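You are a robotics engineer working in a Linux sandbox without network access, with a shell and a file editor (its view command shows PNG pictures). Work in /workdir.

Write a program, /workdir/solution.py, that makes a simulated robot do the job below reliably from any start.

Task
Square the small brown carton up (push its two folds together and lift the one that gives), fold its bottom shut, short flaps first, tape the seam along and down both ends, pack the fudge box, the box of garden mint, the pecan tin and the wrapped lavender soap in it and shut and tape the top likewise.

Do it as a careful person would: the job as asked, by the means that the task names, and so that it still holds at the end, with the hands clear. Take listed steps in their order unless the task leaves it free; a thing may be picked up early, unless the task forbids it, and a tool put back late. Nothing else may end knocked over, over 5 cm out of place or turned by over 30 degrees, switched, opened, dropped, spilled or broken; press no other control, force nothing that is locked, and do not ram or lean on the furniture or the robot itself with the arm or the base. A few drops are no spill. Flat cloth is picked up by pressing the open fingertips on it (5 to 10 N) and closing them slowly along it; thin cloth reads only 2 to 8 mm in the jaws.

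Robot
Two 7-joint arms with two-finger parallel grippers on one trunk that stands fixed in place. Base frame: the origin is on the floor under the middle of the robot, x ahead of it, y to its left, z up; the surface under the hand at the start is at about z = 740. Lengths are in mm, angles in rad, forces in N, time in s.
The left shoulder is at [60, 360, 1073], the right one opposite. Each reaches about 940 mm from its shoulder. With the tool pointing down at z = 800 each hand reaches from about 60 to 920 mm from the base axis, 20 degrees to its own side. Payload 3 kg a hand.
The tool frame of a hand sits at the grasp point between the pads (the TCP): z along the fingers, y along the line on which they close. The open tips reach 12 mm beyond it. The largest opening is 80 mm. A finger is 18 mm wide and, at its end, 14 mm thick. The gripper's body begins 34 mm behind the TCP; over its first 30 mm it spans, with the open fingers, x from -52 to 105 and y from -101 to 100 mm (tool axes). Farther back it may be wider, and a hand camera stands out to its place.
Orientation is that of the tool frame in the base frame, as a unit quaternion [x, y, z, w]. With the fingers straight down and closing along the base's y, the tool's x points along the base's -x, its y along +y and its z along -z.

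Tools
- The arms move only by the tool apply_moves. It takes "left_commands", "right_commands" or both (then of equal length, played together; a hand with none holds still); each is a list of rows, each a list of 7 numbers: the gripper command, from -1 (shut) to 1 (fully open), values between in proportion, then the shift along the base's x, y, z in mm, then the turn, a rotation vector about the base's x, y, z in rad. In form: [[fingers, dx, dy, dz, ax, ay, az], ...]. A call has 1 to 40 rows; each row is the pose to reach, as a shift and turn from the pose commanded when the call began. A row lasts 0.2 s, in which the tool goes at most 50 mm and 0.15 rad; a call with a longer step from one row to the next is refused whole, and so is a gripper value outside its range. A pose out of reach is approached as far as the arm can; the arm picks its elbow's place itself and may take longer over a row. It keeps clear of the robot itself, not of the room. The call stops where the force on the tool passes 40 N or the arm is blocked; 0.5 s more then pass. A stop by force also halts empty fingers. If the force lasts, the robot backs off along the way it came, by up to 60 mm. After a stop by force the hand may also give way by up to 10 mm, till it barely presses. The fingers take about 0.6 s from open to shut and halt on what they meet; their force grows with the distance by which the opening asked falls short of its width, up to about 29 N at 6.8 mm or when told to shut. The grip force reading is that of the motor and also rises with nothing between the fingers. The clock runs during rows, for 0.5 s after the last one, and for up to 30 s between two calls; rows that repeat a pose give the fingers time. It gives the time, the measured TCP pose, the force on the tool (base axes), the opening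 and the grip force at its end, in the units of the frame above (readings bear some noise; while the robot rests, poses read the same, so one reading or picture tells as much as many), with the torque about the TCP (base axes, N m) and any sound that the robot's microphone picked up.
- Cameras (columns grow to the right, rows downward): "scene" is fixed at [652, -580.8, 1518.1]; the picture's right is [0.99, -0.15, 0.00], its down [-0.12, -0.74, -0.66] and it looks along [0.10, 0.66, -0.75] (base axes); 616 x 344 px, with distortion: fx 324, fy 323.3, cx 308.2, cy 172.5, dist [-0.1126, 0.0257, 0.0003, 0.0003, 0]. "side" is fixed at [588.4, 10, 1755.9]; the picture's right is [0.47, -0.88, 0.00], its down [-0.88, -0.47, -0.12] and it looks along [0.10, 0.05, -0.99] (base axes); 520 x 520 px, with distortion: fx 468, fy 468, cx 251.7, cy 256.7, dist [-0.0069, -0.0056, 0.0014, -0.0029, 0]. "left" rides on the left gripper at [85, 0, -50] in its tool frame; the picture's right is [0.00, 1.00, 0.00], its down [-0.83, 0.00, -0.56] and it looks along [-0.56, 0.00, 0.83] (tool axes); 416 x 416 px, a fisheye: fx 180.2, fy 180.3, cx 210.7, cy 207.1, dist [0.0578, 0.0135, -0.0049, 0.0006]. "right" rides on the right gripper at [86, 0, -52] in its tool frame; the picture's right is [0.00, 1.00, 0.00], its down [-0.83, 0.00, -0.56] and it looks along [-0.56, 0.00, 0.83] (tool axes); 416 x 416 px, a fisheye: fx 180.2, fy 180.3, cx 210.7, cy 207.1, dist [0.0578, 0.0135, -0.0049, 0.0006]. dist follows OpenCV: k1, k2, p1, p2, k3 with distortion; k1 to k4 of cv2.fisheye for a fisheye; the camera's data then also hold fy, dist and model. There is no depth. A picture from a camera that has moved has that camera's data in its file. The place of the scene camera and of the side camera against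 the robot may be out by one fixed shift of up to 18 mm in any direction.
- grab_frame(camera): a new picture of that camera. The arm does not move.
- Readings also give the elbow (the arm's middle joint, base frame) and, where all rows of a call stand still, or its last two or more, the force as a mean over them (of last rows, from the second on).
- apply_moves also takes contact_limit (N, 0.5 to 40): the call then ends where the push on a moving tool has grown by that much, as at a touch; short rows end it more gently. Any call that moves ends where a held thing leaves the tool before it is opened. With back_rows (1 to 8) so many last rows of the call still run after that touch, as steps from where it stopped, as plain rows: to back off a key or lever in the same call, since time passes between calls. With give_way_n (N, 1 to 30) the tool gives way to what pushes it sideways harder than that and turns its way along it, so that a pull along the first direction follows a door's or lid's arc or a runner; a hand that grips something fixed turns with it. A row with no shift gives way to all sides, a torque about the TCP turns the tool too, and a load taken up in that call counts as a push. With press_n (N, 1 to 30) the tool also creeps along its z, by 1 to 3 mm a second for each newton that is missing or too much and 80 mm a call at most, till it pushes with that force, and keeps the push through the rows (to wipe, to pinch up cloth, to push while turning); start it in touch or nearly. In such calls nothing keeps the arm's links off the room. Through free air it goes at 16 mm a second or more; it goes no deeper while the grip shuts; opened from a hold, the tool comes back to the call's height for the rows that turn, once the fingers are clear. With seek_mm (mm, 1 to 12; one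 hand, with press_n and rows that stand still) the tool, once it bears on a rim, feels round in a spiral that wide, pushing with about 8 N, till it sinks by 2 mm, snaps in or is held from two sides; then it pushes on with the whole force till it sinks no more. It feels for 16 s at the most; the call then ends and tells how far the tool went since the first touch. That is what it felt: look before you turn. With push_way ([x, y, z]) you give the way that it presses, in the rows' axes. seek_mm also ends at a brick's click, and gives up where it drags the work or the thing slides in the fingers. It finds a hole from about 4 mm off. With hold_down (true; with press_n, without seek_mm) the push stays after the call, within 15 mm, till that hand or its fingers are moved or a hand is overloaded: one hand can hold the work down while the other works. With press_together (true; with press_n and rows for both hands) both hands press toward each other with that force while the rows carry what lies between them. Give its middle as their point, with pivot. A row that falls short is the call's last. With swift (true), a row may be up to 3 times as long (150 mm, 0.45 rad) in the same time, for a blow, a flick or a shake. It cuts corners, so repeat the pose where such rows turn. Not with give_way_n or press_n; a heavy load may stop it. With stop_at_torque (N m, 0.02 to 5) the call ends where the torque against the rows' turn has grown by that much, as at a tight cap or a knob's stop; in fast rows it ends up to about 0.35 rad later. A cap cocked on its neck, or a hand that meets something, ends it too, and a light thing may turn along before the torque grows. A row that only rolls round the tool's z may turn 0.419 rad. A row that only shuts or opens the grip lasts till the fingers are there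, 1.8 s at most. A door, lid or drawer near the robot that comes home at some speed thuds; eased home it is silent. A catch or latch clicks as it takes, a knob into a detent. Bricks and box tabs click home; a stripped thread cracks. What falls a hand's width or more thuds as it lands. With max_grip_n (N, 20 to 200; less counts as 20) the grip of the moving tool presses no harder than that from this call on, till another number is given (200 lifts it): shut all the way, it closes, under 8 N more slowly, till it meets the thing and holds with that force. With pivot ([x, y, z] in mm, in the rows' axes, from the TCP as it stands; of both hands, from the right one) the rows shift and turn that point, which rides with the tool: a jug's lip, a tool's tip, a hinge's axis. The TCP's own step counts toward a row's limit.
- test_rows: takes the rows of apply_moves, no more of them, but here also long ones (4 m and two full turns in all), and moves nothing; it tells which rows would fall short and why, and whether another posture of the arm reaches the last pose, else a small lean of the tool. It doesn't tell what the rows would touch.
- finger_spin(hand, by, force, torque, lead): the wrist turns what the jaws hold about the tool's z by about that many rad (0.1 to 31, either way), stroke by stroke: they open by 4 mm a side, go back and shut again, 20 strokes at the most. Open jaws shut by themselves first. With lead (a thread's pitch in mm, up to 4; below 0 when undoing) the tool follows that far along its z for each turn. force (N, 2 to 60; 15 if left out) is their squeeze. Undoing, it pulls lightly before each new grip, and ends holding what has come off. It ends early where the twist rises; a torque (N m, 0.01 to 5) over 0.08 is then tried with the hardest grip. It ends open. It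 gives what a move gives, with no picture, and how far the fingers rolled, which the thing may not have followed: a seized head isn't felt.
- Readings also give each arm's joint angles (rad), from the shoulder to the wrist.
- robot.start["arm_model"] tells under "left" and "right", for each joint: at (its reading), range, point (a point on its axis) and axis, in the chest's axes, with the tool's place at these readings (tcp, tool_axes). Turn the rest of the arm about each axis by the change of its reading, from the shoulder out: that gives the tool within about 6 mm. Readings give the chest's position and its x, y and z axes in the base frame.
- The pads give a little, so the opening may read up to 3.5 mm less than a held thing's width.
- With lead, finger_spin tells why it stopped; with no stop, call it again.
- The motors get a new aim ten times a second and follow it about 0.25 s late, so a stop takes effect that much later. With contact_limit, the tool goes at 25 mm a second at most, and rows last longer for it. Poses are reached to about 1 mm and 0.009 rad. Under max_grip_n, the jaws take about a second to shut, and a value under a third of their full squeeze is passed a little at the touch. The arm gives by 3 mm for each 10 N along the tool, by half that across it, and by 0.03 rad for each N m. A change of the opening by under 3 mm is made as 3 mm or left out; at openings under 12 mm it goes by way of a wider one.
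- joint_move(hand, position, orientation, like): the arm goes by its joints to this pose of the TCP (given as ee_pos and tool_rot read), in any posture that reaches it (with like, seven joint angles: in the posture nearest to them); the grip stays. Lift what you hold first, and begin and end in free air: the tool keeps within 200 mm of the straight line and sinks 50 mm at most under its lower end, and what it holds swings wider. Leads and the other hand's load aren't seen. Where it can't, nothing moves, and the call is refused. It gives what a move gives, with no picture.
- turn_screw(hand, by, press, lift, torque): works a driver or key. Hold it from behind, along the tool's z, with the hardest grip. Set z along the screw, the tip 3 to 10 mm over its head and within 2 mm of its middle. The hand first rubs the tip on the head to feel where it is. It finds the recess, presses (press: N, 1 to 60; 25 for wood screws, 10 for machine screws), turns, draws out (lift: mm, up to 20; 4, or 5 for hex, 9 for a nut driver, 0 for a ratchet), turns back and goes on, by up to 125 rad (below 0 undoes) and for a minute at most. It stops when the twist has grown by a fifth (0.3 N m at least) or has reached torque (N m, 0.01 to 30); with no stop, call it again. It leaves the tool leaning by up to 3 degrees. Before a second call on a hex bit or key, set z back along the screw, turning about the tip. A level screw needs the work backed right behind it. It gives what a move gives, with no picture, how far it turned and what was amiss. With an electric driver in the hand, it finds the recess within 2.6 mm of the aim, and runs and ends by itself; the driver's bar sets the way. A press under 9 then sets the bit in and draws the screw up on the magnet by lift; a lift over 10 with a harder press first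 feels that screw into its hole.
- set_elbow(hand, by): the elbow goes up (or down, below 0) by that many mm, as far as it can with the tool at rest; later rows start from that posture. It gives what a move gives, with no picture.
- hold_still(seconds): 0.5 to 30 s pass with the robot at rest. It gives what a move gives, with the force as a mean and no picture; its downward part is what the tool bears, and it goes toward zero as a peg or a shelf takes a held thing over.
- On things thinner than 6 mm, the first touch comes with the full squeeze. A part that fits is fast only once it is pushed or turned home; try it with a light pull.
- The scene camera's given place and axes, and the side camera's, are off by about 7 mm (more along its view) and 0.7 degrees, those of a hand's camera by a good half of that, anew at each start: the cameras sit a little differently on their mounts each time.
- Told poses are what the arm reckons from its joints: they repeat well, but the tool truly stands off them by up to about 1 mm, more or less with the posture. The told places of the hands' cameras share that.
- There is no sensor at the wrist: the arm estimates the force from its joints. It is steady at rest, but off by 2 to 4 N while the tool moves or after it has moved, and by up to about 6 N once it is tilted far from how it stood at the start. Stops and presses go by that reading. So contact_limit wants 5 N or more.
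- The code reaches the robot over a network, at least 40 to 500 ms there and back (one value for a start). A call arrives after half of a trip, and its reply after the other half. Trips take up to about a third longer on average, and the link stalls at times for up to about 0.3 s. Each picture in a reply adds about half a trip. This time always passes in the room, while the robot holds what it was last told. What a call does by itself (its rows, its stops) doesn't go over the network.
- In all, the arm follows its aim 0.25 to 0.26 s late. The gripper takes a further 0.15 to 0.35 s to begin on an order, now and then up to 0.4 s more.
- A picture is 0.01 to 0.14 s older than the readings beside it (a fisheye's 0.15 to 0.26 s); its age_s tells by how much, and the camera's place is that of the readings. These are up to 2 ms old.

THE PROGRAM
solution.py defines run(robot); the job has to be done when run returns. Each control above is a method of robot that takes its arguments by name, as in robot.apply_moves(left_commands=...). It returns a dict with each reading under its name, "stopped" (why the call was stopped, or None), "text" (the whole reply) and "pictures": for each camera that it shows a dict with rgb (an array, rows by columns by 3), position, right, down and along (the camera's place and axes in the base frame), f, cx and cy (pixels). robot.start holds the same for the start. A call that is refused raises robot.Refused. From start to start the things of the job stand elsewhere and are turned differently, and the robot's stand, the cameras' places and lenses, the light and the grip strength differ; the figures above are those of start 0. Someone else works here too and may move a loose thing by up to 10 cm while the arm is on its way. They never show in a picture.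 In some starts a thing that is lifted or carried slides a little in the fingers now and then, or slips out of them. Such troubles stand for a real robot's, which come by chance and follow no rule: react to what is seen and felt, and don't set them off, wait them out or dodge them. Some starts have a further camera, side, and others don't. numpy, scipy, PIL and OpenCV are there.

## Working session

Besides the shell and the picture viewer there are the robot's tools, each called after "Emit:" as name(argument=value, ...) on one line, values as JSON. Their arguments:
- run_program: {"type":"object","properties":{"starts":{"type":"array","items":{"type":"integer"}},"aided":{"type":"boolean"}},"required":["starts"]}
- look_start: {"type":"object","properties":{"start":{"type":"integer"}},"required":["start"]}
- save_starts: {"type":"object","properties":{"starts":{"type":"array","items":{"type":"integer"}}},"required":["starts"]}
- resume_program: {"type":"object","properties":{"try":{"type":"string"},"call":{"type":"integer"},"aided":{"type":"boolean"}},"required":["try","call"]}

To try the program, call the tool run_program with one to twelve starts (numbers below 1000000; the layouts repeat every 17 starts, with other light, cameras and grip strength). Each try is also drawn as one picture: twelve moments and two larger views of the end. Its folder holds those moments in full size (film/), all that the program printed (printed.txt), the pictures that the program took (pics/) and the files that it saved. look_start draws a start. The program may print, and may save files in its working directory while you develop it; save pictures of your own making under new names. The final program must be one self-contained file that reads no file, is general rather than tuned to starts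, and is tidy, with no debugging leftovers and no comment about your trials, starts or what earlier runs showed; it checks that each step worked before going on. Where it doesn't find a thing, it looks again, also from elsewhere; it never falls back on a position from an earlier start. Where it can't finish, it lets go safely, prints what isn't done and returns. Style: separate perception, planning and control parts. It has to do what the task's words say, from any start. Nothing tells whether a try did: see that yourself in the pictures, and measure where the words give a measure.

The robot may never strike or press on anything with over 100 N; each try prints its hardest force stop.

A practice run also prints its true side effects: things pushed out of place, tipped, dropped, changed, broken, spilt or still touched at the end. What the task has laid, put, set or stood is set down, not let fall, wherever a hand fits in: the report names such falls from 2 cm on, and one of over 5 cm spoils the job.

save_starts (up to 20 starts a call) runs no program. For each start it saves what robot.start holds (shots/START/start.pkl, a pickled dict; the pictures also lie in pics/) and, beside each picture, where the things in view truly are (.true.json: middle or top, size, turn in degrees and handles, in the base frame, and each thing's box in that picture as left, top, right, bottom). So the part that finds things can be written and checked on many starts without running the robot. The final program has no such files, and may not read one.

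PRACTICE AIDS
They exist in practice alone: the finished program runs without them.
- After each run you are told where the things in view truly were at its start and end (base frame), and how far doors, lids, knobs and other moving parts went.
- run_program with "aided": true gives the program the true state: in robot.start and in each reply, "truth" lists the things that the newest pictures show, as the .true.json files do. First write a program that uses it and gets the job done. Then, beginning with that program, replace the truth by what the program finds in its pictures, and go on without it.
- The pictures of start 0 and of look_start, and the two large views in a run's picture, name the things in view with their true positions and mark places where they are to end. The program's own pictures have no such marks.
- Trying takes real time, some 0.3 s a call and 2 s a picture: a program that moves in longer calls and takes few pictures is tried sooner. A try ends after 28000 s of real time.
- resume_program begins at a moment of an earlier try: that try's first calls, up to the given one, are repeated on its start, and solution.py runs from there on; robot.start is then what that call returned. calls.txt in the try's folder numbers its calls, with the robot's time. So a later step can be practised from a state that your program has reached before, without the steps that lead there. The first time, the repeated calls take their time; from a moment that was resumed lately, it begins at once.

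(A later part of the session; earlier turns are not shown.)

```bash
cd /workdir; cat src/e_control.py; cat dev/hook.py
```

```text
# ======================================================================================
# Control
# ======================================================================================

ABOVE_THINGS, SINKING_STEP = 1000.0, 17.0
MID_TWIST = {'left': -78.0, 'right': 62.0}
USUAL_JOINTS = {'left': [-0.1, 0.0, 0.6, 2.0, 0.4, 0.8, -0.9],
                'right': [0.8, -0.3, -0.7, 2.2, 0.2, 0.9, -1.2]}
HAND_FORWARD_JOINTS = [0.6, 0.45, 0.0, 2.45, -2.3, 1.4, 1.4]


def swing_and_twist(hand, R):
    """A rotation as its swing from straight down and its twist within the wrist's range."""
    axis = np.cross(-Z, R[:, 2])
    size = np.linalg.norm(axis)
    swing = axis / size * math.atan2(size, -R[2, 2]) if size > 1e-9 else axis
    rest = Rotation.from_rotvec(-swing).as_matrix() @ R @ DOWN.T
    twist = wrap(heading_of(rest[:, 0]) - MID_TWIST[hand]) + MID_TWIST[hand]
    return vec(swing[0], swing[1], twist)


def turning(hand, start, end):
    """The rotation at a share of the way between two, never through the wrist's stop."""
    if min(start[2, 2], end[2, 2]) > -0.5:
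        whole = Rotation.from_matrix(end @ start.T).as_rotvec()
        return lambda share: Rotation.from_rotvec(whole * share).as_matrix() @ start
    a, b = swing_and_twist(hand, start), swing_and_twist(hand, end)

    def rotation(share):
        x, y, twist = a + (b - a) * share
        return Rotation.from_rotvec((x, y, 0)).as_matrix() @ about(Z, twist) @ DOWN
    return rotation


def angle_between(A, B):
    return Rotation.from_matrix(B @ A.T).magnitude()


class Arms:
    """Moves the hands through poses and keeps the newest readings."""

    def __init__(self, robot):
        self.robot = robot
        self.reading = robot.start
        self.heard = []
        self.aim = {hand: self.measured(hand) for hand in HANDS}

    def measured(self, hand):
        R = Rotation.from_quat(self.reading[hand + '_tool_rot']).as_matrix()
        return Pose(vec(*self.reading[hand + '_ee_pos']), R, self.width(hand))

    def width(self, hand):
        return self.reading[hand + '_gripper_width']

    def force(self, hand):
        return vec(*self.reading[hand + '_ft_force'])

    def joints(self, hand):
        return list(self.reading[hand + '_joint angles'])

    def holds(self, hand):
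        return self.aim[hand].grip == 0 and self.width(hand) > 12

    def move(self, left=None, right=None, step=47.0, turn=0.135, may_stop=False, **options):
        """Takes the hands through a pose or a list of poses each; says if they got there."""
        ways = {hand: [way] if isinstance(way, Pose) else list(way)
                for hand, way in zip(HANDS, (left, right)) if way is not None}
        rows = self._rows(ways, step, turn)
        self.heard = []
        for first in range(0, max(map(len, rows.values())), 40):
            fault = self._play({hand: rows[hand][first:first + 40] for hand in rows}, options)
            if fault and may_stop:
                return False
            if fault:
                raise fault
        return True

    def move_one(self, hand, way, **options):
        return self.move(**{hand: way}, **options)

    def move_pairs(self, pairs, **options):
        return self.move([pair[0] for pair in pairs], [pair[1] for pair in pairs], **options)

    def set_grip(self, hand, grip, **options):
        self.move_one(hand, self.aim[hand].opened(grip), **options)

    def wait(self, seconds):
        self.reading = self.robot.hold_still(seconds=seconds)

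    def swing(self, hand, pose, joints=None):
        """Takes a hand through free air by its joints, into the usual posture or the one given."""
        try:
            self.reading = self.robot.joint_move(
                hand=hand, position=pose.p.tolist(), like=joints or USUAL_JOINTS[hand],
                orientation=Rotation.from_matrix(pose.R).as_quat().tolist())
        except self.robot.Refused as refusal:
            raise OutOfReach(str(refusal)) from None
        fault = self.reading['stopped']
        self.aim[hand] = (self.measured(hand) if fault else pose).opened(self.aim[hand].grip)
        if fault:
            raise Trouble(fault)

    def travel(self, left=None, right=None):
        """Takes the hands through free air: straight, or by their joints where these run out."""
        try:
            self.move(left, right)
        except OutOfReach:
            for hand, pose in zip(HANDS, (left, right)):
                if pose:
                    self.swing(hand, pose)

    def unwind(self, hand):
        """Puts the arm back in its usual posture, with the hand where it is."""
        if abs(self.joints(hand)[2] - USUAL_JOINTS[hand][2]) > 0.45:
            with suppress(OutOfReach):
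                self.swing(hand, self.aim[hand])

    def picture(self, hand):
        return self.robot.grab_frame(camera=hand)['pictures'][hand]

    def _rows(self, ways, step, turn):
        rows = {hand: [] for hand in ways}
        last = {hand: self.aim[hand] for hand in ways}
        for k in range(max(map(len, ways.values()))):
            goal = {hand: way[min(k, len(way) - 1)] for hand, way in ways.items()}
            turns = {hand: turning(hand, last[hand].R, goal[hand].R) for hand in ways}
            count = 1
            for hand in ways:
                samples = [turns[hand](i / 6) for i in range(7)]
                rate = 6 * max(map(angle_between, samples, samples[1:]))
                shift = goal[hand].p - last[hand].p
                sinking = -shift[2] / SINKING_STEP * (goal[hand].p[2] < ABOVE_THINGS)
                count = max(count, math.ceil(max(np.linalg.norm(shift) / step, rate / turn, sinking)))
            for hand in ways:
                a, b = last[hand], goal[hand]
                rows[hand] += [Pose(a.p + (b.p - a.p) * i / count, turns[hand](i / count), b.grip)
                               for i in range(1, count + 1)]
            last = goal
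        return rows

    def _play(self, rows, options):
        """One call of the robot; gives what went wrong in it, if anything did."""
        commands = {}
        for hand, poses in rows.items():
            aim = self.aim[hand]
            commands[hand + '_commands'] = [
                [float(np.clip(pose.grip / 40 - 1, -1, 1)), *(pose.p - aim.p).tolist(),
                 *Rotation.from_matrix(pose.R @ aim.R.T).as_rotvec().tolist()] for pose in poses]
        self.reading = self.robot.apply_moves(**commands, **options)
        text = self.reading['text']
        for line in text.splitlines():
            if 'heard:' in line:
                self.heard += line.split('heard:')[1].replace(',', ' ').split()
        fault = self.reading['stopped'] and Trouble(self.reading['stopped'])
        for hand, poses in rows.items():
            self.aim[hand] = poses[-1]
            miss = np.linalg.norm(self.measured(hand).p - poses[-1].p)
            if not fault and 'out of reach' in text and miss > 6:
                fault = OutOfReach('a hand could not reach its place')
        if fault:
            for hand in rows:
                self.aim[hand] = self.measured(hand).opened(self.aim[hand].grip)
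        return fault


# ---------------- development only
import pickle, base64, os, sys, time
np.set_printoptions(precision=1, suppress=True, linewidth=200)
N_ = 'small brown carton'
def box_fit(T):
    th=None
    for n in ('left','right','back'):
        if N_+' %s wall'%n in T: th=T[N_+' %s wall'%n]['now']; th=180-th if n=='back' else th
    if th is None: th=DEV.get('th',90)
    DEV['th']=th
    e=vec(cos(th),0,sin(th)); n=vec(sin(th),0,-cos(th))
    mid={'front':-75*e-1.75*Z,'back':75*e+1.75*Z,'left':vec(-105,0,0)-1.75*n,'right':vec(105,0,0)+1.75*n}
    A=[];B=[]
    for s,m in mid.items():
        k=N_ if s=='front' else N_+' %s wall'%s
        if k in T: A.append(m); B.append(T[k]['centre'])
        for end,sg in (('bottom',-1),('top',1)):
            k=N_+' %s %s flap'%(s,end)
            if k in T: A.append(m+vec(0,sg*(50.5 if s in('front','back') else 47),0)); B.append(T[k]['pivot'])
    A=np.array(A,float);B=np.array(B,float)
    if len(A)<3: return None
    Q=Rotation.align_vectors(B-B.mean(0),A-A.mean(0))[0].as_matrix()
    return B.mean(0)-Q@A.mean(0),Q,th
def true_carton(T,like):
    b=box_fit(T)
    if b is None: return None
    c,Q,th=b
    if abs(Q[2,2])>.7: st=LYING; hd=heading_of(Q[:,0])
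    elif abs(Q[2,0])>.7: st=ON_END; hd=heading_of(-Q[:,1])
    else: st=ON_FLAPS if c[2]>830 else UPRIGHT; hd=heading_of(Q[:,0]); th=th if Q[2,1]<0 else 180-th
    k=replace(like,x=c[0],y=c[1],heading=like.heading+wrap(hd-like.heading,180),stance=st,corner=th); F=list(k.flaps)
    for i in range(4):
        for n,t in T.items():
            if n.endswith(' flap') and np.linalg.norm(vec(*t['pivot'])-k.hinge(i)[0])<25: F[i]=t['now']
    return replace(k,flaps=tuple(F))
def say(c): return '%s(%.0f,%.0f,%.0f) c%.0f F%s'%(c.stance[-4:],c.x,c.y,c.heading,c.corner,[round(a) for a in c.flaps]) if c else 'None'
DEV={'T':{},'n':0,'log':[],'use_truth':USE_TRUTH}
def in_hand(o,n):
    T={t['name']:t for t in o.get('truth') or []}
    for h,names in (('right',['blue tape gun']),('left',[k.name for k in KINDS])):
        w=o[h+'_gripper_width']; p=vec(*o[h+'_ee_pos']); R=Rotation.from_quat(o[h+'_tool_rot']).as_matrix()
        if o[h+'_grip_force']<8 or w<12: DEV.pop('held'+h,0); continue
        near=[T[k] for k in names if k in T and np.linalg.norm(vec(*T[k]['centre'])-p)<70]
        if not near: continue
        t=min(near,key=lambda t:np.linalg.norm(vec(*t['centre'])-p)); q=R.T@(vec(*t['centre'])-p); old=DEV.get('held'+h)
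        if old is None or np.linalg.norm(q-old)>2.5: print('    #%d %s in hand'%(n,t['name'][-8:]),q,'w%.1f'%w,'SLID' if old is not None else ''); DEV['held'+h]=q
class Spy:
    def __init__(s,r): s.r=r; s.start=r.start; s.Refused=r.Refused; s.n=CALL0; s.note(r.start)
    def note(s,o):
        for t in o.get('truth') or []: DEV['T'][t['name']]=t
        DEV['time']=o.get('time_s',DEV.get('time'))
    def __getattr__(s,name):
        def f(**k):
            s.n+=1; DEV['n']=s.n
            o=getattr(s.r,name)(**k)
            if name=='grab_frame': s.note(o)
            else: DEV['time']=o['time_s']
            if name=='joint_move' and sys._getframe(2).f_code.co_name!='unwind': print('    #%d jm'%s.n,sys._getframe(2).f_code.co_name,k['hand'],DEV.get('q',{}).get(k['hand']),'->',np.round(o[k['hand']+'_joint angles'],1),o['stopped'] or '')
            if name!='grab_frame': DEV['q']={h:np.round(o[h+'_joint angles'],1).tolist() for h in HANDS}
            if name=='apply_moves':
                in_hand(o,s.n)
                fr=sys._getframe(1)
                while fr and type(fr.f_locals.get('self')).__name__!='Job': fr=fr.f_back
                where='%s:%d'%(fr.f_code.co_name,fr.f_lineno) if fr else ''
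                ex=[l[:110] for l in o['text'].split('\n') if 'heard' in l or 'reach' in l or 'short' in l or 'itself' in l]
                F=[np.linalg.norm(o[h+'_ft_force']) for h in HANDS]
                if o['stopped'] or ex or max(F)>LOUD: print('    #%d %s F%s%s w%.1f,%.1f'%(s.n,where,np.round(o['left_ft_force']).astype(int),np.round(o['right_ft_force']).astype(int),o['left_gripper_width'],o['right_gripper_width']),(o['stopped'] or '')[:90],*ex)
            return o
        return f
_find=find_carton
def find_carton(views,guesses,loose):
    t0=time.time(); c=_find(views,guesses,loose); T=DEV['T']; tc=true_carton(T,c or guesses[0]) if T else None
    DEV['log'].append(dict(pics=[v.picture for v in views],guesses=[dict(g.__dict__) for g in guesses],loose=list(loose),truth=tc and dict(tc.__dict__),n=DEV['n'],cams=[(v.camera.balance,v.camera.mount) for v in views],T=dict(T)))
    print('  look #%d t%.0f %s a%.2f'%(DEV['n'],DEV['time'],say(c),agreement(views,c) if c else 0),'| true',say(tc),'%.1fs'%(time.time()-t0))
    return tc if DEV['use_truth'] and tc else c
def _watch(name):
    f=globals()[name]
    def g(*a,**k):
        o=f(*a,**k); it=name=='find_item'; views=a[1] if it else a[0]; t=DEV['T'].get(a[0].name if it else 'blue tape gun')
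        print('  %s #%d'%(a[0].name[-8:] if it else 'gun',DEV['n']),o and '(%.0f,%.0f,%.0f) a%.2f'%(o.x,o.y,o.heading,agreement(views,o,a[4] if len(a)>4 else ())),'err',t and o and vec(o.x-t['centre'][0],o.y-t['centre'][1],wrap(o.heading-t['yaw'],90)),t and (t['centre'] if not o else '',t['foot_top_z'],t['tilt']))
        DEV['log'].append(dict(pics=[v.picture for v in views],what=name,kind=it and a[0].name,n=DEV['n'],cams=[(v.camera.balance,v.camera.mount) for v in views],T=dict(DEV['T'])))
        return o
    globals()[name]=g
_watch('find_item'); _watch('find_gun')
_tape=tape_shares
def tape_shares(views,c):
    o=_tape(views,c); print('  TAPE #%d'%DEV['n'],np.round(o,2).tolist(),say(c),'a%.2f'%agreement(views,c))
    DEV['log'].append(dict(pics=[v.picture for v in views],what='tape',carton=dict(c.__dict__),n=DEV['n'],cams=[(v.camera.balance,v.camera.mount) for v in views],T=dict(DEV['T'])))
    return o
_views=Job.views_from
def views_from(self,poses): DEV['T']={k:v for k,v in DEV['T'].items() if not k.startswith(N_)}; return _views(self,poses)
Job.views_from=views_from
def state_of(job):
    d=lambda t: t and dict(t.__dict__)
    return dict(carton=d(job.carton),gun=d(job.gun),table=d(job.table),cams={h:d(c) for h,c in job.cameras.items()},items={k.name:i and (i.x,i.y,i.heading,i.foot) for k,i in job.items.items()},aim={h:tuple(p) for h,p in job.arms.aim.items()},
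      extra={k:v for k,v in job.__dict__.items() if isinstance(v,(int,float,bool))})
def restore(job,s):
    def mk(cls,d): o=object.__new__(cls); o.__dict__.update(d); return o
    job.carton=Carton(**s['carton']); job.gun=Gun(**s['gun']); job.table=mk(Table,s['table']); job.cameras={h:mk(Camera,d) for h,d in s['cams'].items()}
    job.items={k:Item(*s['items'][k.name][:3],k,s['items'][k.name][3]) for k in KINDS}; job.arms.aim={h:Pose(*p) for h,p in s['aim'].items()}; job.__dict__.update(s['extra'])
def run(robot):
    job=Job(Spy(robot)); steps=job.steps(); states={}; cur=[0]
    if STATE: restore(job,pickle.loads(base64.b64decode(STATE)))
    _look=Job.look
    def look(self,*a,**k):
        _look(self,*a,**k); states[DEV['n']]=(cur[0],state_of(job))
    Job.look=look
    try:
        for k,(name,step) in enumerate(steps):
            if FIRST<=k<=LAST:
                cur[0]=k; print('== %d %s #%d t%.0f'%(k,name,DEV['n'],DEV['time']))
                if k: states[DEV['n']]=(k,state_of(job))
                step()
                if k==0: print('  edge',job.table.edge,say(job.carton),*[c.mount for c in job.cameras.values()])
        states[DEV['n']]=(LAST+1,state_of(job)); print('== end #%d t%.0f'%(DEV['n'],DEV['time']))
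    except (Trouble,robot.Refused) as e:
        print('FAILED',e); job.withdraw()
    finally:
        print('.'*1500)
        pickle.dump(states,open('states.pkl','wb')); pickle.dump(DEV['log'],open('looks.pkl','wb'))
```

```bash
cd /workdir; sed -n 1,290p src/f_job.py
```

```text
# ======================================================================================
# The job
# ======================================================================================

CARRYING = 985.0
FAR_DOWN, NEAR_DOWN = 44.0, 47.0


def raised(poses, by):
    return [pose.shifted(Z * by) for pose in poses]


class Job:
    def __init__(self, robot):
        self.arms = Arms(robot)
        self.cameras = {}
        self.table = self.carton = self.gun = None
        self.items = {}

    def steps(self):
        return [('finding the things', self.survey),
                ('squaring the carton', self.square),
                ('standing the carton up', self.stand_up),
                ('folding the bottom shut', self.fold_shut),
                ('taping the bottom', self.tape),
                ('turning the carton over', self.turn_over),
                ('opening the top', self.open_top),
                *[(f'packing the {each.kind.name}', partial(self.pack, each)) for each in PACKINGS],
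                ('folding the top shut', self.fold_shut),
                ('taping the top', self.tape)]

    # ---- looking, trying again and letting go

    def view(self, hand):
        picture = self.arms.picture(hand)
        if hand not in self.cameras:
            self.cameras[hand] = Camera(picture)
        return View(picture, self.cameras[hand])

    def view_from(self, hand, pose):
        self.arms.travel(**{hand: pose})
        return self.view(hand)

    def views_from(self, poses):
        self.arms.travel(*poses)
        return [self.view(hand) for hand in HANDS]

    def look(self, *others, loose=range(4)):
        """Finds the carton anew: where it should be, or else as it was or may have become."""
        for side in (110, 140, 85):
            views = self.views_from(watching_poses(self.carton, side))
            found = find_carton(views, [self.carton, *others], loose)
            if found:
                self.carton = found
                for hand in HANDS:
                    self.arms.unwind(hand)
                return
        raise Trouble('the carton is not to be seen')

    def seek(self, name, hand, find):
        """Looks for a thing from high up, from one place after another."""
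        for shift in SURVEY_SHIFTS:
            pose = surveying(hand, shift)
            found = find([self.view_from(hand, pose)], pose.p + X * 110, (320, 280))
            if found:
                return found
        raise Trouble(f'the {name} is not to be seen')

    def locate(self, name, hand, find, thing, close_looks):
        """Finds a thing from close by; where it is gone from its last place, seeks it first."""
        for _ in range(3):
            poses = close_looks(thing)
            self.arms.travel(**{hand: within_reach(hand, poses[0].at_height(CARRYING + 50))})
            views = [self.view_from(hand, pose) for pose in poses]
            found = find(views, place_of(thing), (120, 120))
            if found and distance(found, thing) < 40:
                return found
            thing = found or self.seek(name, hand, find)
        raise Trouble(f'the {name} is not to be seen from close by')

    def attempt(self, act):
        try:
            act()
        except Trouble as trouble:
            print(f'Starting the step anew: {trouble}.')
            self.withdraw()

    def until(self, done, act, tries=3, loose=range(4)):
        """Does something to the carton and looks at it, until it is as wanted."""
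        for _ in range(tries):
            if done():
                return
            before = self.carton
            self.attempt(act)
            self.look(before, loose=loose)
        if not done():
            raise Trouble('the carton does not come out as it should')

    @contextmanager
    def squeezing(self):
        """Parts the hands if anything goes wrong while the carton is between them."""
        try:
            yield
        except Trouble:
            left, right = map(self.arms.aim.get, HANDS)
            apart = unit(at_height(left.p - right.p, 0)) * 60
            self.arms.move(left.shifted(apart + Z * 25), right.shifted(Z * 25 - apart),
                           step=15, may_stop=True)
            raise

    def withdraw(self):
        """Sets down what the hands hold, opens them a little and draws them back and up."""
        arms = self.arms
        for hand in filter(arms.holds, HANDS):
            arms.move_one(hand, arms.aim[hand].at_height(TABLE + 20), contact_limit=8, may_stop=True)
        poses = [arms.measured(hand) for hand in HANDS]
        poses = [pose.opened(min(80, pose.grip + 14)) for pose in poses]
        arms.move(*poses, may_stop=True)
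        poses = [pose.shifted(-pose.R[:, 2] * 40) for pose in poses]
        arms.move(*poses, step=15, may_stop=True)
        arms.move(*[within_reach(hand, pose.at_height(max(pose.p[2], 1050)))
                    for hand, pose in zip(HANDS, poses)], step=25, may_stop=True)

    def make_room_for(self, hand):
        other = HANDS[hand == 'left']
        self.arms.travel(**{other: parked(other)})

    # ---- finding the things

    def survey(self):
        views = self.find_carton_and_calibrate()
        self.gun = (find_gun(views[1:], (700, -420), (200, 200))
                    or self.seek('tape gun', 'right', find_gun))
        for kind in KINDS:
            self.items[kind] = (find_item(kind, views[:1], (680, 220), (220, 220))
                                or self.seek(kind.name, 'left', partial(find_item, kind)))
        self.table = Table(views, self.carton, tray_under(self.items.values()))

    def find_carton_and_calibrate(self):
        for shift in SURVEY_SHIFTS:
            self.cameras = {}
            views = self.views_from([surveying(hand, shift) for hand in HANDS])
            carton = find_flat_carton(views)
            if carton:
                close = [view for poses in calibration_poses(carton) for view in self.views_from(poses)]
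                self.carton = calibrate(views + close, carton)
                if all(agreement([view], self.carton) > 0.5 for view in views + close):
                    return views
        raise Trouble('the flat carton is not to be seen')

    # ---- squaring and standing up

    def square(self):
        self.until(lambda: self.carton.corner > 75, self.place_or_push, 8, ())

    def place_or_push(self):
        flat = with_corner(self.carton, 2)
        goal = squaring_place(self.table, flat, 1 + self.carton.corner / 5)
        if goal == flat:
            self.push_folds()
        else:
            self.drag(flat, goal)

    def drag(self, carton, goal):
        arms = self.arms
        way = sliding_way(self.table, carton, goal)
        way = way[np.abs(way[:, 2] - way[0, 2]) <= 60]
        pairs = dragging(carton, way)
        down = flattening(carton, pairs[0], self.carton.corner)
        arms.move_pairs([raised(down[0], 120), raised(down[0], 15)])
        arms.move_pairs(down, step=5.5)
        arms.move_pairs([flattening(carton.moved(*place), pair, 2)[0]
                         for place, pair in zip(way, pairs)], step=10, turn=0.05)
        self.carton = carton.moved(*way[-1, :2], wrap(way[-1, 2]))
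        arms.move(*raised(pairs[-1], 130))

    def push_folds(self):
        arms, corner = self.arms, self.carton.corner
        plan = Squaring(self.carton)
        arms.move(*raised(plan.both(corner, -20), 120))
        arms.move(*plan.both(corner, -10), step=20)
        self.carton = plan.squared
        with self.squeezing():
            if corner < 20:
                self.break_creases(plan)
            self.open_tube(plan, max(corner, 25))
        self.overbend(plan)

    def break_creases(self, plan):
        """Pushes the folds together while one is lifted, then lets the tube sink partway back."""
        arms = self.arms
        arms.move(*plan.both(2, 14), step=3)
        corners = (*range(4, 21, 2), *range(23, 81, 3))
        squeezes = np.interp(corners, (6, 12, 20, 30, 40, 55), (14, 11, 6, 3, 2, 1))
        arms.move_pairs(list(map(plan.both, corners, squeezes)))
        arms.move_pairs([plan.both(corner, -3) for corner in range(76, 19, -4)])

    def open_tube(self, plan, first):
        """Opens the tube to a right angle with the right hand over its fold, and holds it down."""
        arms = self.arms
        arms.move(right=[arms.aim['right'].shifted(plan.u * 8 + Z * 40), plan.clawing(first, 10, 30)])
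        arms.move(right=plan.clawing(first, 10, 3), step=15)
        corners = np.arange(88, first - 1, -3)[::-1]
        squeezes = np.interp(corners, (20, 40, 55), (4, 2, 1))
        arms.move_pairs([(plan.pushing(corner, squeeze), plan.clawing(corner, -squeeze - corner / 22.5, 1))
                         for corner, squeeze in zip(corners, squeezes)])
        for _ in range(2):
            arms.move(plan.pushing(88, -20), plan.clawing(88, -5, -10), step=1.2, may_stop=True)
        arms.move(left=plan.pushing(88, -30))
        if arms.force('right')[2] < 8:
            raise Trouble('the tube sank back')
        arms.move(left=plan.pushing(88, -50).shifted(Z * 160), step=30)

    def overbend(self, plan):
        """Leans the tube well past square, so that it springs back to square."""
        arms = self.arms
        arms.move(right=list(map(plan.overbending, (100, 110, 120, 130, 136), (-10, -10, -8, -6, -6))),
                  step=6)
        arms.move(right=[plan.overbending(corner, 1).shifted(plan.u * 5)
                         for corner in (125, 110, 95, 85)], step=6)
        arms.move(right=arms.aim['right'].shifted(Z * 90 + plan.u * 10))

    def stand_up(self):
        def pull_square():
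            goal = working_place(self.table, self.carton, ACROSS, 150)
            self.move_by_flap('right', LEFT_SIDE, self.carton.u, *squaring_slide(self.carton, goal))
        self.until(lambda: self.carton.stance != LYING, self.tip_up)
        self.until(lambda: self.carton.corner > 74, pull_square)

    def tip_up(self):
        arms, carton = self.arms, self.carton
        pinch, way = standing_up(carton)
        standing = replace(carton, stance=ON_FLAPS)
        goal = working_place(self.table, standing, ACROSS, 150)
        ready = pinch.shifted(-carton.v * 50).opened(50)
        self.make_room_for('right')
        arms.swing('right', ready.shifted(Z * 160), HAND_FORWARD_JOINTS)
        arms.move(right=ready)
        arms.move(right=pinch.opened(50), step=20)
        self.pinch('right')
        arms.move(right=way + carrying(way[-1], standing, *squaring_slide(standing, goal)))
        self.carton = goal
        self.let_flap_go('right')

    def pinch(self, hand):
        self.arms.set_grip(hand, 0, max_grip_n=200)
        if not 0.5 < self.arms.width(hand) < 8:
            raise Trouble('no flap is between the fingers')

    def let_flap_go(self, hand):
        pose = self.arms.aim[hand].opened(50)
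        self.arms.move_one(hand, pose)
        self.arms.move_one(hand, pose.shifted(Z * 90))

    # ---- folding

    def fold_shut(self):
        self.carton = self.carton.facing(-90)
        self.until(lambda: min(self.carton.flaps[k] for k in SHORT_FLAPS) > 78, self.fold_short_flaps)
        goal = working_place(self.table, self.carton, ALONG, 205)
        self.until(lambda: is_at(self.carton, goal) and self.carton.flaps[RIGHT_SIDE] > -15,
                   lambda: self.move_by_flap('right', RIGHT_SIDE, self.carton.u, goal),
                   loose=LONG_FLAPS)
        self.until(lambda: self.carton.flaps[LEFT_SIDE] > -15,
                   lambda: self.move_by_flap('left', LEFT_SIDE, -self.carton.u), loose=LONG_FLAPS)
        self.until(lambda: min(self.carton.flaps[k] for k in LONG_FLAPS) > 22, self.fold_long_flaps,
                   loose=LONG_FLAPS)

    def fold_short_flaps(self):
        """Bends both short flaps far into the carton, so that they spring back to about level."""
        arms, carton = self.arms, self.carton
        first = min(0, *(carton.flaps[k] for k in SHORT_FLAPS))
        ready = on_short_flaps(carton, first, 15)
        arms.move_pairs([raised(ready, 80), ready])
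        arms.move_pairs([on_short_flaps(carton, angle)
                         for angle in (*np.arange(first, 90, 6), *np.linspace(90, 158, 14))])
        arms.wait(10)
        back = [on_short_flaps(carton, angle, 2, 36) for angle in np.linspace(158, 70, 7)]
        arms.move_pairs([*back, raised(back[-1], 130)])
        self.carton = carton.with_flaps(SHORT_FLAPS, 88)

    def move_by_flap(self, hand, flap, camera_way, *stations):
        """Pinches a flap and sets it upright, and slides the carton by it through the stations."""
        arms, carton = self.arms, self.carton
        angle = max(carton.flaps[flap], -55)

        def at(angle, out=55):
            return pinching(carton, flap, angle, camera_way, out).shifted(camera_way * (0 if stations else 55))
```

```bash
cd /workdir; sed -n 291,570p src/f_job.py
```

```text
        self.make_room_for(hand)
        arms.move_one(hand, [at(angle, 130).shifted(Z * 40).opened(76), at(angle, 105).opened(76)])
        arms.move_one(hand, at(angle).opened(76), step=15)
        self.pinch(hand)
        if angle < -12:
            arms.move_one(hand, [at(each) for each in np.arange(angle, 28, 5)] + [at(28)] * 10)
            angle = 28
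        way = [at(each) for each in np.linspace(angle, 0, 2 + int(abs(angle) / 5))]
        arms.move_one(hand, way + carrying(way[-1], carton, *stations))
        self.carton = carton.with_flaps([flap], 0).moved(*place_of((carton, *stations)[-1]))
        self.let_flap_go(hand)

    def fold_long_flaps(self):
        arms, carton = self.arms, self.carton
        first = min(0, *(carton.flaps[k] for k in LONG_FLAPS))
        ready = on_long_flaps(carton, first, 20)
        arms.move_pairs([raised(ready, 80), ready])
        arms.move_pairs([on_long_flaps(carton, angle) for angle in np.linspace(first, 90, 20)])
        arms.wait(5)
        back = [on_long_flaps(carton, angle, 3) for angle in np.linspace(85, 20, 12)]
        arms.move_pairs([*back, raised(back[-1], 90)])
        self.carton = carton.with_flaps(LONG_FLAPS, 38)

    # ---- taping

    def tape(self):
        home = self.find_gun()
        for _ in range(4):
            self.attempt(self.tape_seam)
            self.bring_gun_home(home)
            if self.is_taped():
                return
            self.look(self.carton.with_flaps(LONG_FLAPS, 90), loose=LONG_FLAPS)
            self.make_room_for('left')
        raise Trouble('the tape does not lie along the seam and down both ends')

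    def is_taped(self):
        views = self.views_from(tape_watching_poses(self.carton))
        shut = fit_carton(views, self.carton.with_flaps(LONG_FLAPS, 90), ())
        if min(tape_shares(views, shut)) < 0.7:
            return False
        self.carton = shut
        self.look(loose=())
        return True

    def tape_seam(self):
        arms = self.arms
        hold = holding_shut(self.carton)
        arms.move(left=[hold.shifted(Z * 110), hold.shifted(Z * 60)])
        self.hold_down(hold)
        way = gun_raising(self.find_gun())
        self.grip_gun(way[0])
        arms.move(right=way)
        posture, high = arms.joints('right'), self.carton.top[2] + 260
        try:
            self.lay_tape(hold)
            arms.move(right=way[-1])
        except Trouble:
            if not arms.holds('right'):
                raise
            arms.move(right=arms.aim['right'].at_height(high), step=20, may_stop=True)
            arms.swing('right', way[-1].at_height(high), posture)
        arms.move(right=way[::-1])
        self.let_gun_go()

    def hold_down(self, pose):
        """Presses the left hand on the carton, firmly enough to keep it from sliding."""
        free = self.arms.force('left')[2]
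        for depth in (6, 9, 12):
            self.arms.move(left=pose.shifted(-Z * depth), step=6)
            if self.arms.force('left')[2] - free > 12:
                return

    def lay_tape(self, hold):
        """Up the far end, along the seam and down the near end; drawing away cuts the tape."""
        arms, carton = self.arms, self.carton
        at, through = partial(taping, carton), partial(taping_way, carton)
        ready = at(142, -FAR_DOWN, 108)
        arms.move(right=[ready.shifted(-carton.v * 130), ready, at(128, -FAR_DOWN, 108)])
        far = self.press_tape_on(lambda along: at(along, -FAR_DOWN, 108), range(108, 95, -3), 14)
        arms.move(right=through((far, -FAR_DOWN, 108), (far - 1, -8, 108), (far - 2, 0, 85),
                                (98, 4, 55), (80, 6, 55)), step=5)
        steady = steadying(carton)
        arms.move(left=[hold.shifted(Z * 30 - carton.u * 20),
                        steady.shifted(Z * 50 + carton.v * 60 - carton.u * 70), steady.shifted(Z * 15)])
        self.hold_down(steady)
        arms.move(right=[at(0, 7, 55), at(-95, 7, 55)], step=6)
        arms.move(right=through((-95, 7, 55), (-108, 8, 55), (-121, 7, 30), (-123, -12, -20)), step=8)
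        near = self.press_tape_on(lambda along: at(along, -12, -20), range(-117, -104, 3), 4.5)
        arms.move(right=at(near, -NEAR_DOWN, -20), step=3)
        arms.move(right=through((near, -NEAR_DOWN, -20), (-135, -NEAR_DOWN, -10),
                                (-160, -NEAR_DOWN, 25), (-220, -40, 45)), step=12)
        arms.move(steady.shifted(Z * 110 + carton.v * 60),
                  [at(-155, 30, 65), at(-90, 30, 65).shifted(-carton.v * 160)])

    def press_tape_on(self, pose_at, places, push):
        """Brings the roller up to a wall till the tape is heard to take or the push is felt."""
        free = self.arms.force('right')
        for place in places:
            self.arms.move(right=[pose_at(place)] * 2, step=3)
            if 'rip' in self.arms.heard or abs((self.arms.force('right') - free) @ self.carton.u) > push:
                break
        return place

    def find_gun(self):
        self.gun = self.locate('tape gun', 'right', find_gun, self.gun,
                               partial(gun_close_looks, self.carton))
        return self.gun

    def come_down_on(self, pose):
        """Takes the right hand over the pose and down to it, feeling its way at the end."""
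        arms = self.arms
        arms.travel(right=within_reach('right', pose.at_height(max(arms.aim['right'].p[2], 940))))
        arms.move(right=pose.shifted(Z * 55))
        return arms.move(right=pose, contact_limit=10, may_stop=True)

    def grip_gun(self, grip):
        if not self.come_down_on(grip.opened(44)):
            raise Trouble("the fingers do not get past the gun's handle")
        self.arms.set_grip('right', 0, max_grip_n=200)
        if abs(self.arms.width('right') - GUN_HANDLE) > 4:
            raise Trouble("the gun's handle is not between the fingers")

    def let_gun_go(self):
        pose = self.arms.aim['right'].opened(44)
        self.arms.move(right=pose)
        self.arms.move(right=[pose.shifted(Z * 120),
                              within_reach('right', pose.opened(80).at_height(1040))])

    def bring_gun_home(self, home):
        """If the gun has come to lie elsewhere or on its back, gets it back to its place."""
        self.make_room_for('right')
        for _ in range(7):
            gun = self.find_gun()
            if is_at(gun, home) and not gun.on_back:
                return
            self.attempt(partial(self.shift_gun, home))
        raise Trouble('the tape gun does not get back to its place')

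    def shift_gun(self, home):
        arms, gun = self.arms, self.gun
        clear = gun_turning_place(self.carton, home)
        if gun.on_back:
            start, end = gun_toppling(gun)
            self.come_down_on(start)
            arms.move(right=end, step=10)
        elif min(distance(gun, clear), distance(gun, home)) > 80:
            start, end = gun_pulling(gun, clear)
            self.come_down_on(start)
            arms.move(right=[start, end], step=10)
            self.gun = clear
        else:
            way = gun_sliding(gun, clear, home)
            self.grip_gun(way[0])
            arms.move(right=way)
            self.gun = home
        self.let_gun_go()

    # ---- turning over and opening

    def turn_over(self):
        self.until(lambda: self.carton.stance == UPRIGHT, self.roll_over)

    def roll_over(self):
        arms = self.arms
        plan = Rolling(self.carton)
        arms.move(*plan.hands(plan.start + Z * 150, 0, 50))
        while self.carton.stance != UPRIGHT:
            plan = Rolling(self.carton)
            down = plan.after.centre + Z
            arms.move(*plan.hands(plan.start, 0, 20))
            with self.squeezing():
                arms.move(*plan.hands(plan.start, 0, -5), step=8)
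                arms.move_pairs(plan.way(-5), step=15)
                arms.move(*plan.hands(down, 90, -5), step=10)
            arms.move(*plan.hands(down, 90, 20), step=8)
            self.carton = plan.after
        arms.move(*plan.hands(down + Z * 200, 90, 60))

    def open_top(self):
        self.until(lambda: max(self.carton.flaps[k] for k in LONG_FLAPS) < -55, self.spread_long_flaps)
        goal = packing_place(self.table, self.carton, self.items)
        self.until(lambda: is_at(self.carton, goal),
                   lambda: self.move_by_flap('right', FAR_END, -self.carton.v, goal))

    def spread_long_flaps(self):
        arms, carton = self.arms, self.carton
        first = max(carton.flaps[k] for k in LONG_FLAPS)
        ready = inside_long_flaps(carton, first, 10)
        arms.move(*raised(ready, 70))
        arms.move(*ready, step=15)
        arms.move_pairs([inside_long_flaps(carton, angle) for angle in np.linspace(first, -125, 26)])
        arms.wait(3)
        back = [inside_long_flaps(carton, angle, 4) for angle in range(-115, -44, 10)]
        arms.move_pairs([*back, raised(back[-1], 90)])
        self.carton = carton.with_flaps(LONG_FLAPS, -70)

    # ---- packing

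    def pack(self, packing):
        for _ in range(4):
            self.attempt(partial(self.bring, packing))
            self.look()
            if self.is_packed(packing):
                return
        raise Trouble('it does not get into the carton')

    def is_packed(self, packing):
        self.make_room_for('left')
        item = packing.packed(self.carton)
        for side in (10, -40):
            view = self.view_from('left', looking('left', item.point(0, 0, item.foot), 90 + side, 30, 300))
            if find_item(item.kind, [view], place_of(item), (24, 24), self.carton.blocks(), item.foot):
                return True
        return False

    def bring(self, packing):
        arms = self.arms
        self.make_room_for('left')
        grip = self.pick_up(packing)
        try:
            self.put_in(packing)
        except Trouble:
            if arms.holds('left'):
                arms.move(left=[arms.aim['left'].at_height(CARRYING), grip.at_height(CARRYING),
                                grip.shifted(Z * 20)], step=30, may_stop=True)
            raise

    def pick_up(self, packing):
        arms, kind = self.arms, packing.kind
        self.items[kind] = self.locate(kind.name, 'left', partial(find_item, kind), self.items[kind],
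                                       partial(packing.close_looks, self.carton))
        aimed = packing.grip(self.items[kind], self.carton)
        for aside in (0, 3.5, -3.5):
            grip = aimed.shifted(aimed.R[:, 1] * aside)
            arms.move(left=grip.shifted(Z * 25))
            if arms.move(left=grip, contact_limit=8, may_stop=True):
                break
        else:
            raise Trouble(f'the fingers do not get past the {kind.name}')
        arms.set_grip('left', 0, max_grip_n=20)
        if abs(arms.width('left') - packing.span) > 5:
            raise Trouble(f'the {kind.name} is not between the fingers')
        grip = grip.opened(0)
        arms.move(left=grip.shifted(Z * 30), step=15)
        return grip

    def put_in(self, packing):
        arms = self.arms
        way = packing.way_in(self.carton)
        arms.move(left=within_reach('left', arms.aim['left'].at_height(CARRYING)))
        arms.travel(left=way[0].at_height(CARRYING))
        arms.move(left=way[0], step=15)
        arms.move(left=way, step=8)
        release = way[-1].opened(min(80, packing.span + 14))
        arms.move(left=release)
        arms.move(left=release.shifted(Z * 30), step=10)
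        arms.move(left=release.at_height(CARRYING), step=25)


def run(robot):
    job = Job(robot)
    steps = job.steps()
    for k, (name, step) in enumerate(steps):
        try:
            step()
        except (Trouble, robot.Refused) as trouble:
            print(f'Stopped while {name}: {trouble}.')
            print('Not done: ' + ', '.join(name for name, _ in steps[k:]) + '.')
            job.withdraw()
            return
    print('The carton is packed and taped.')
```

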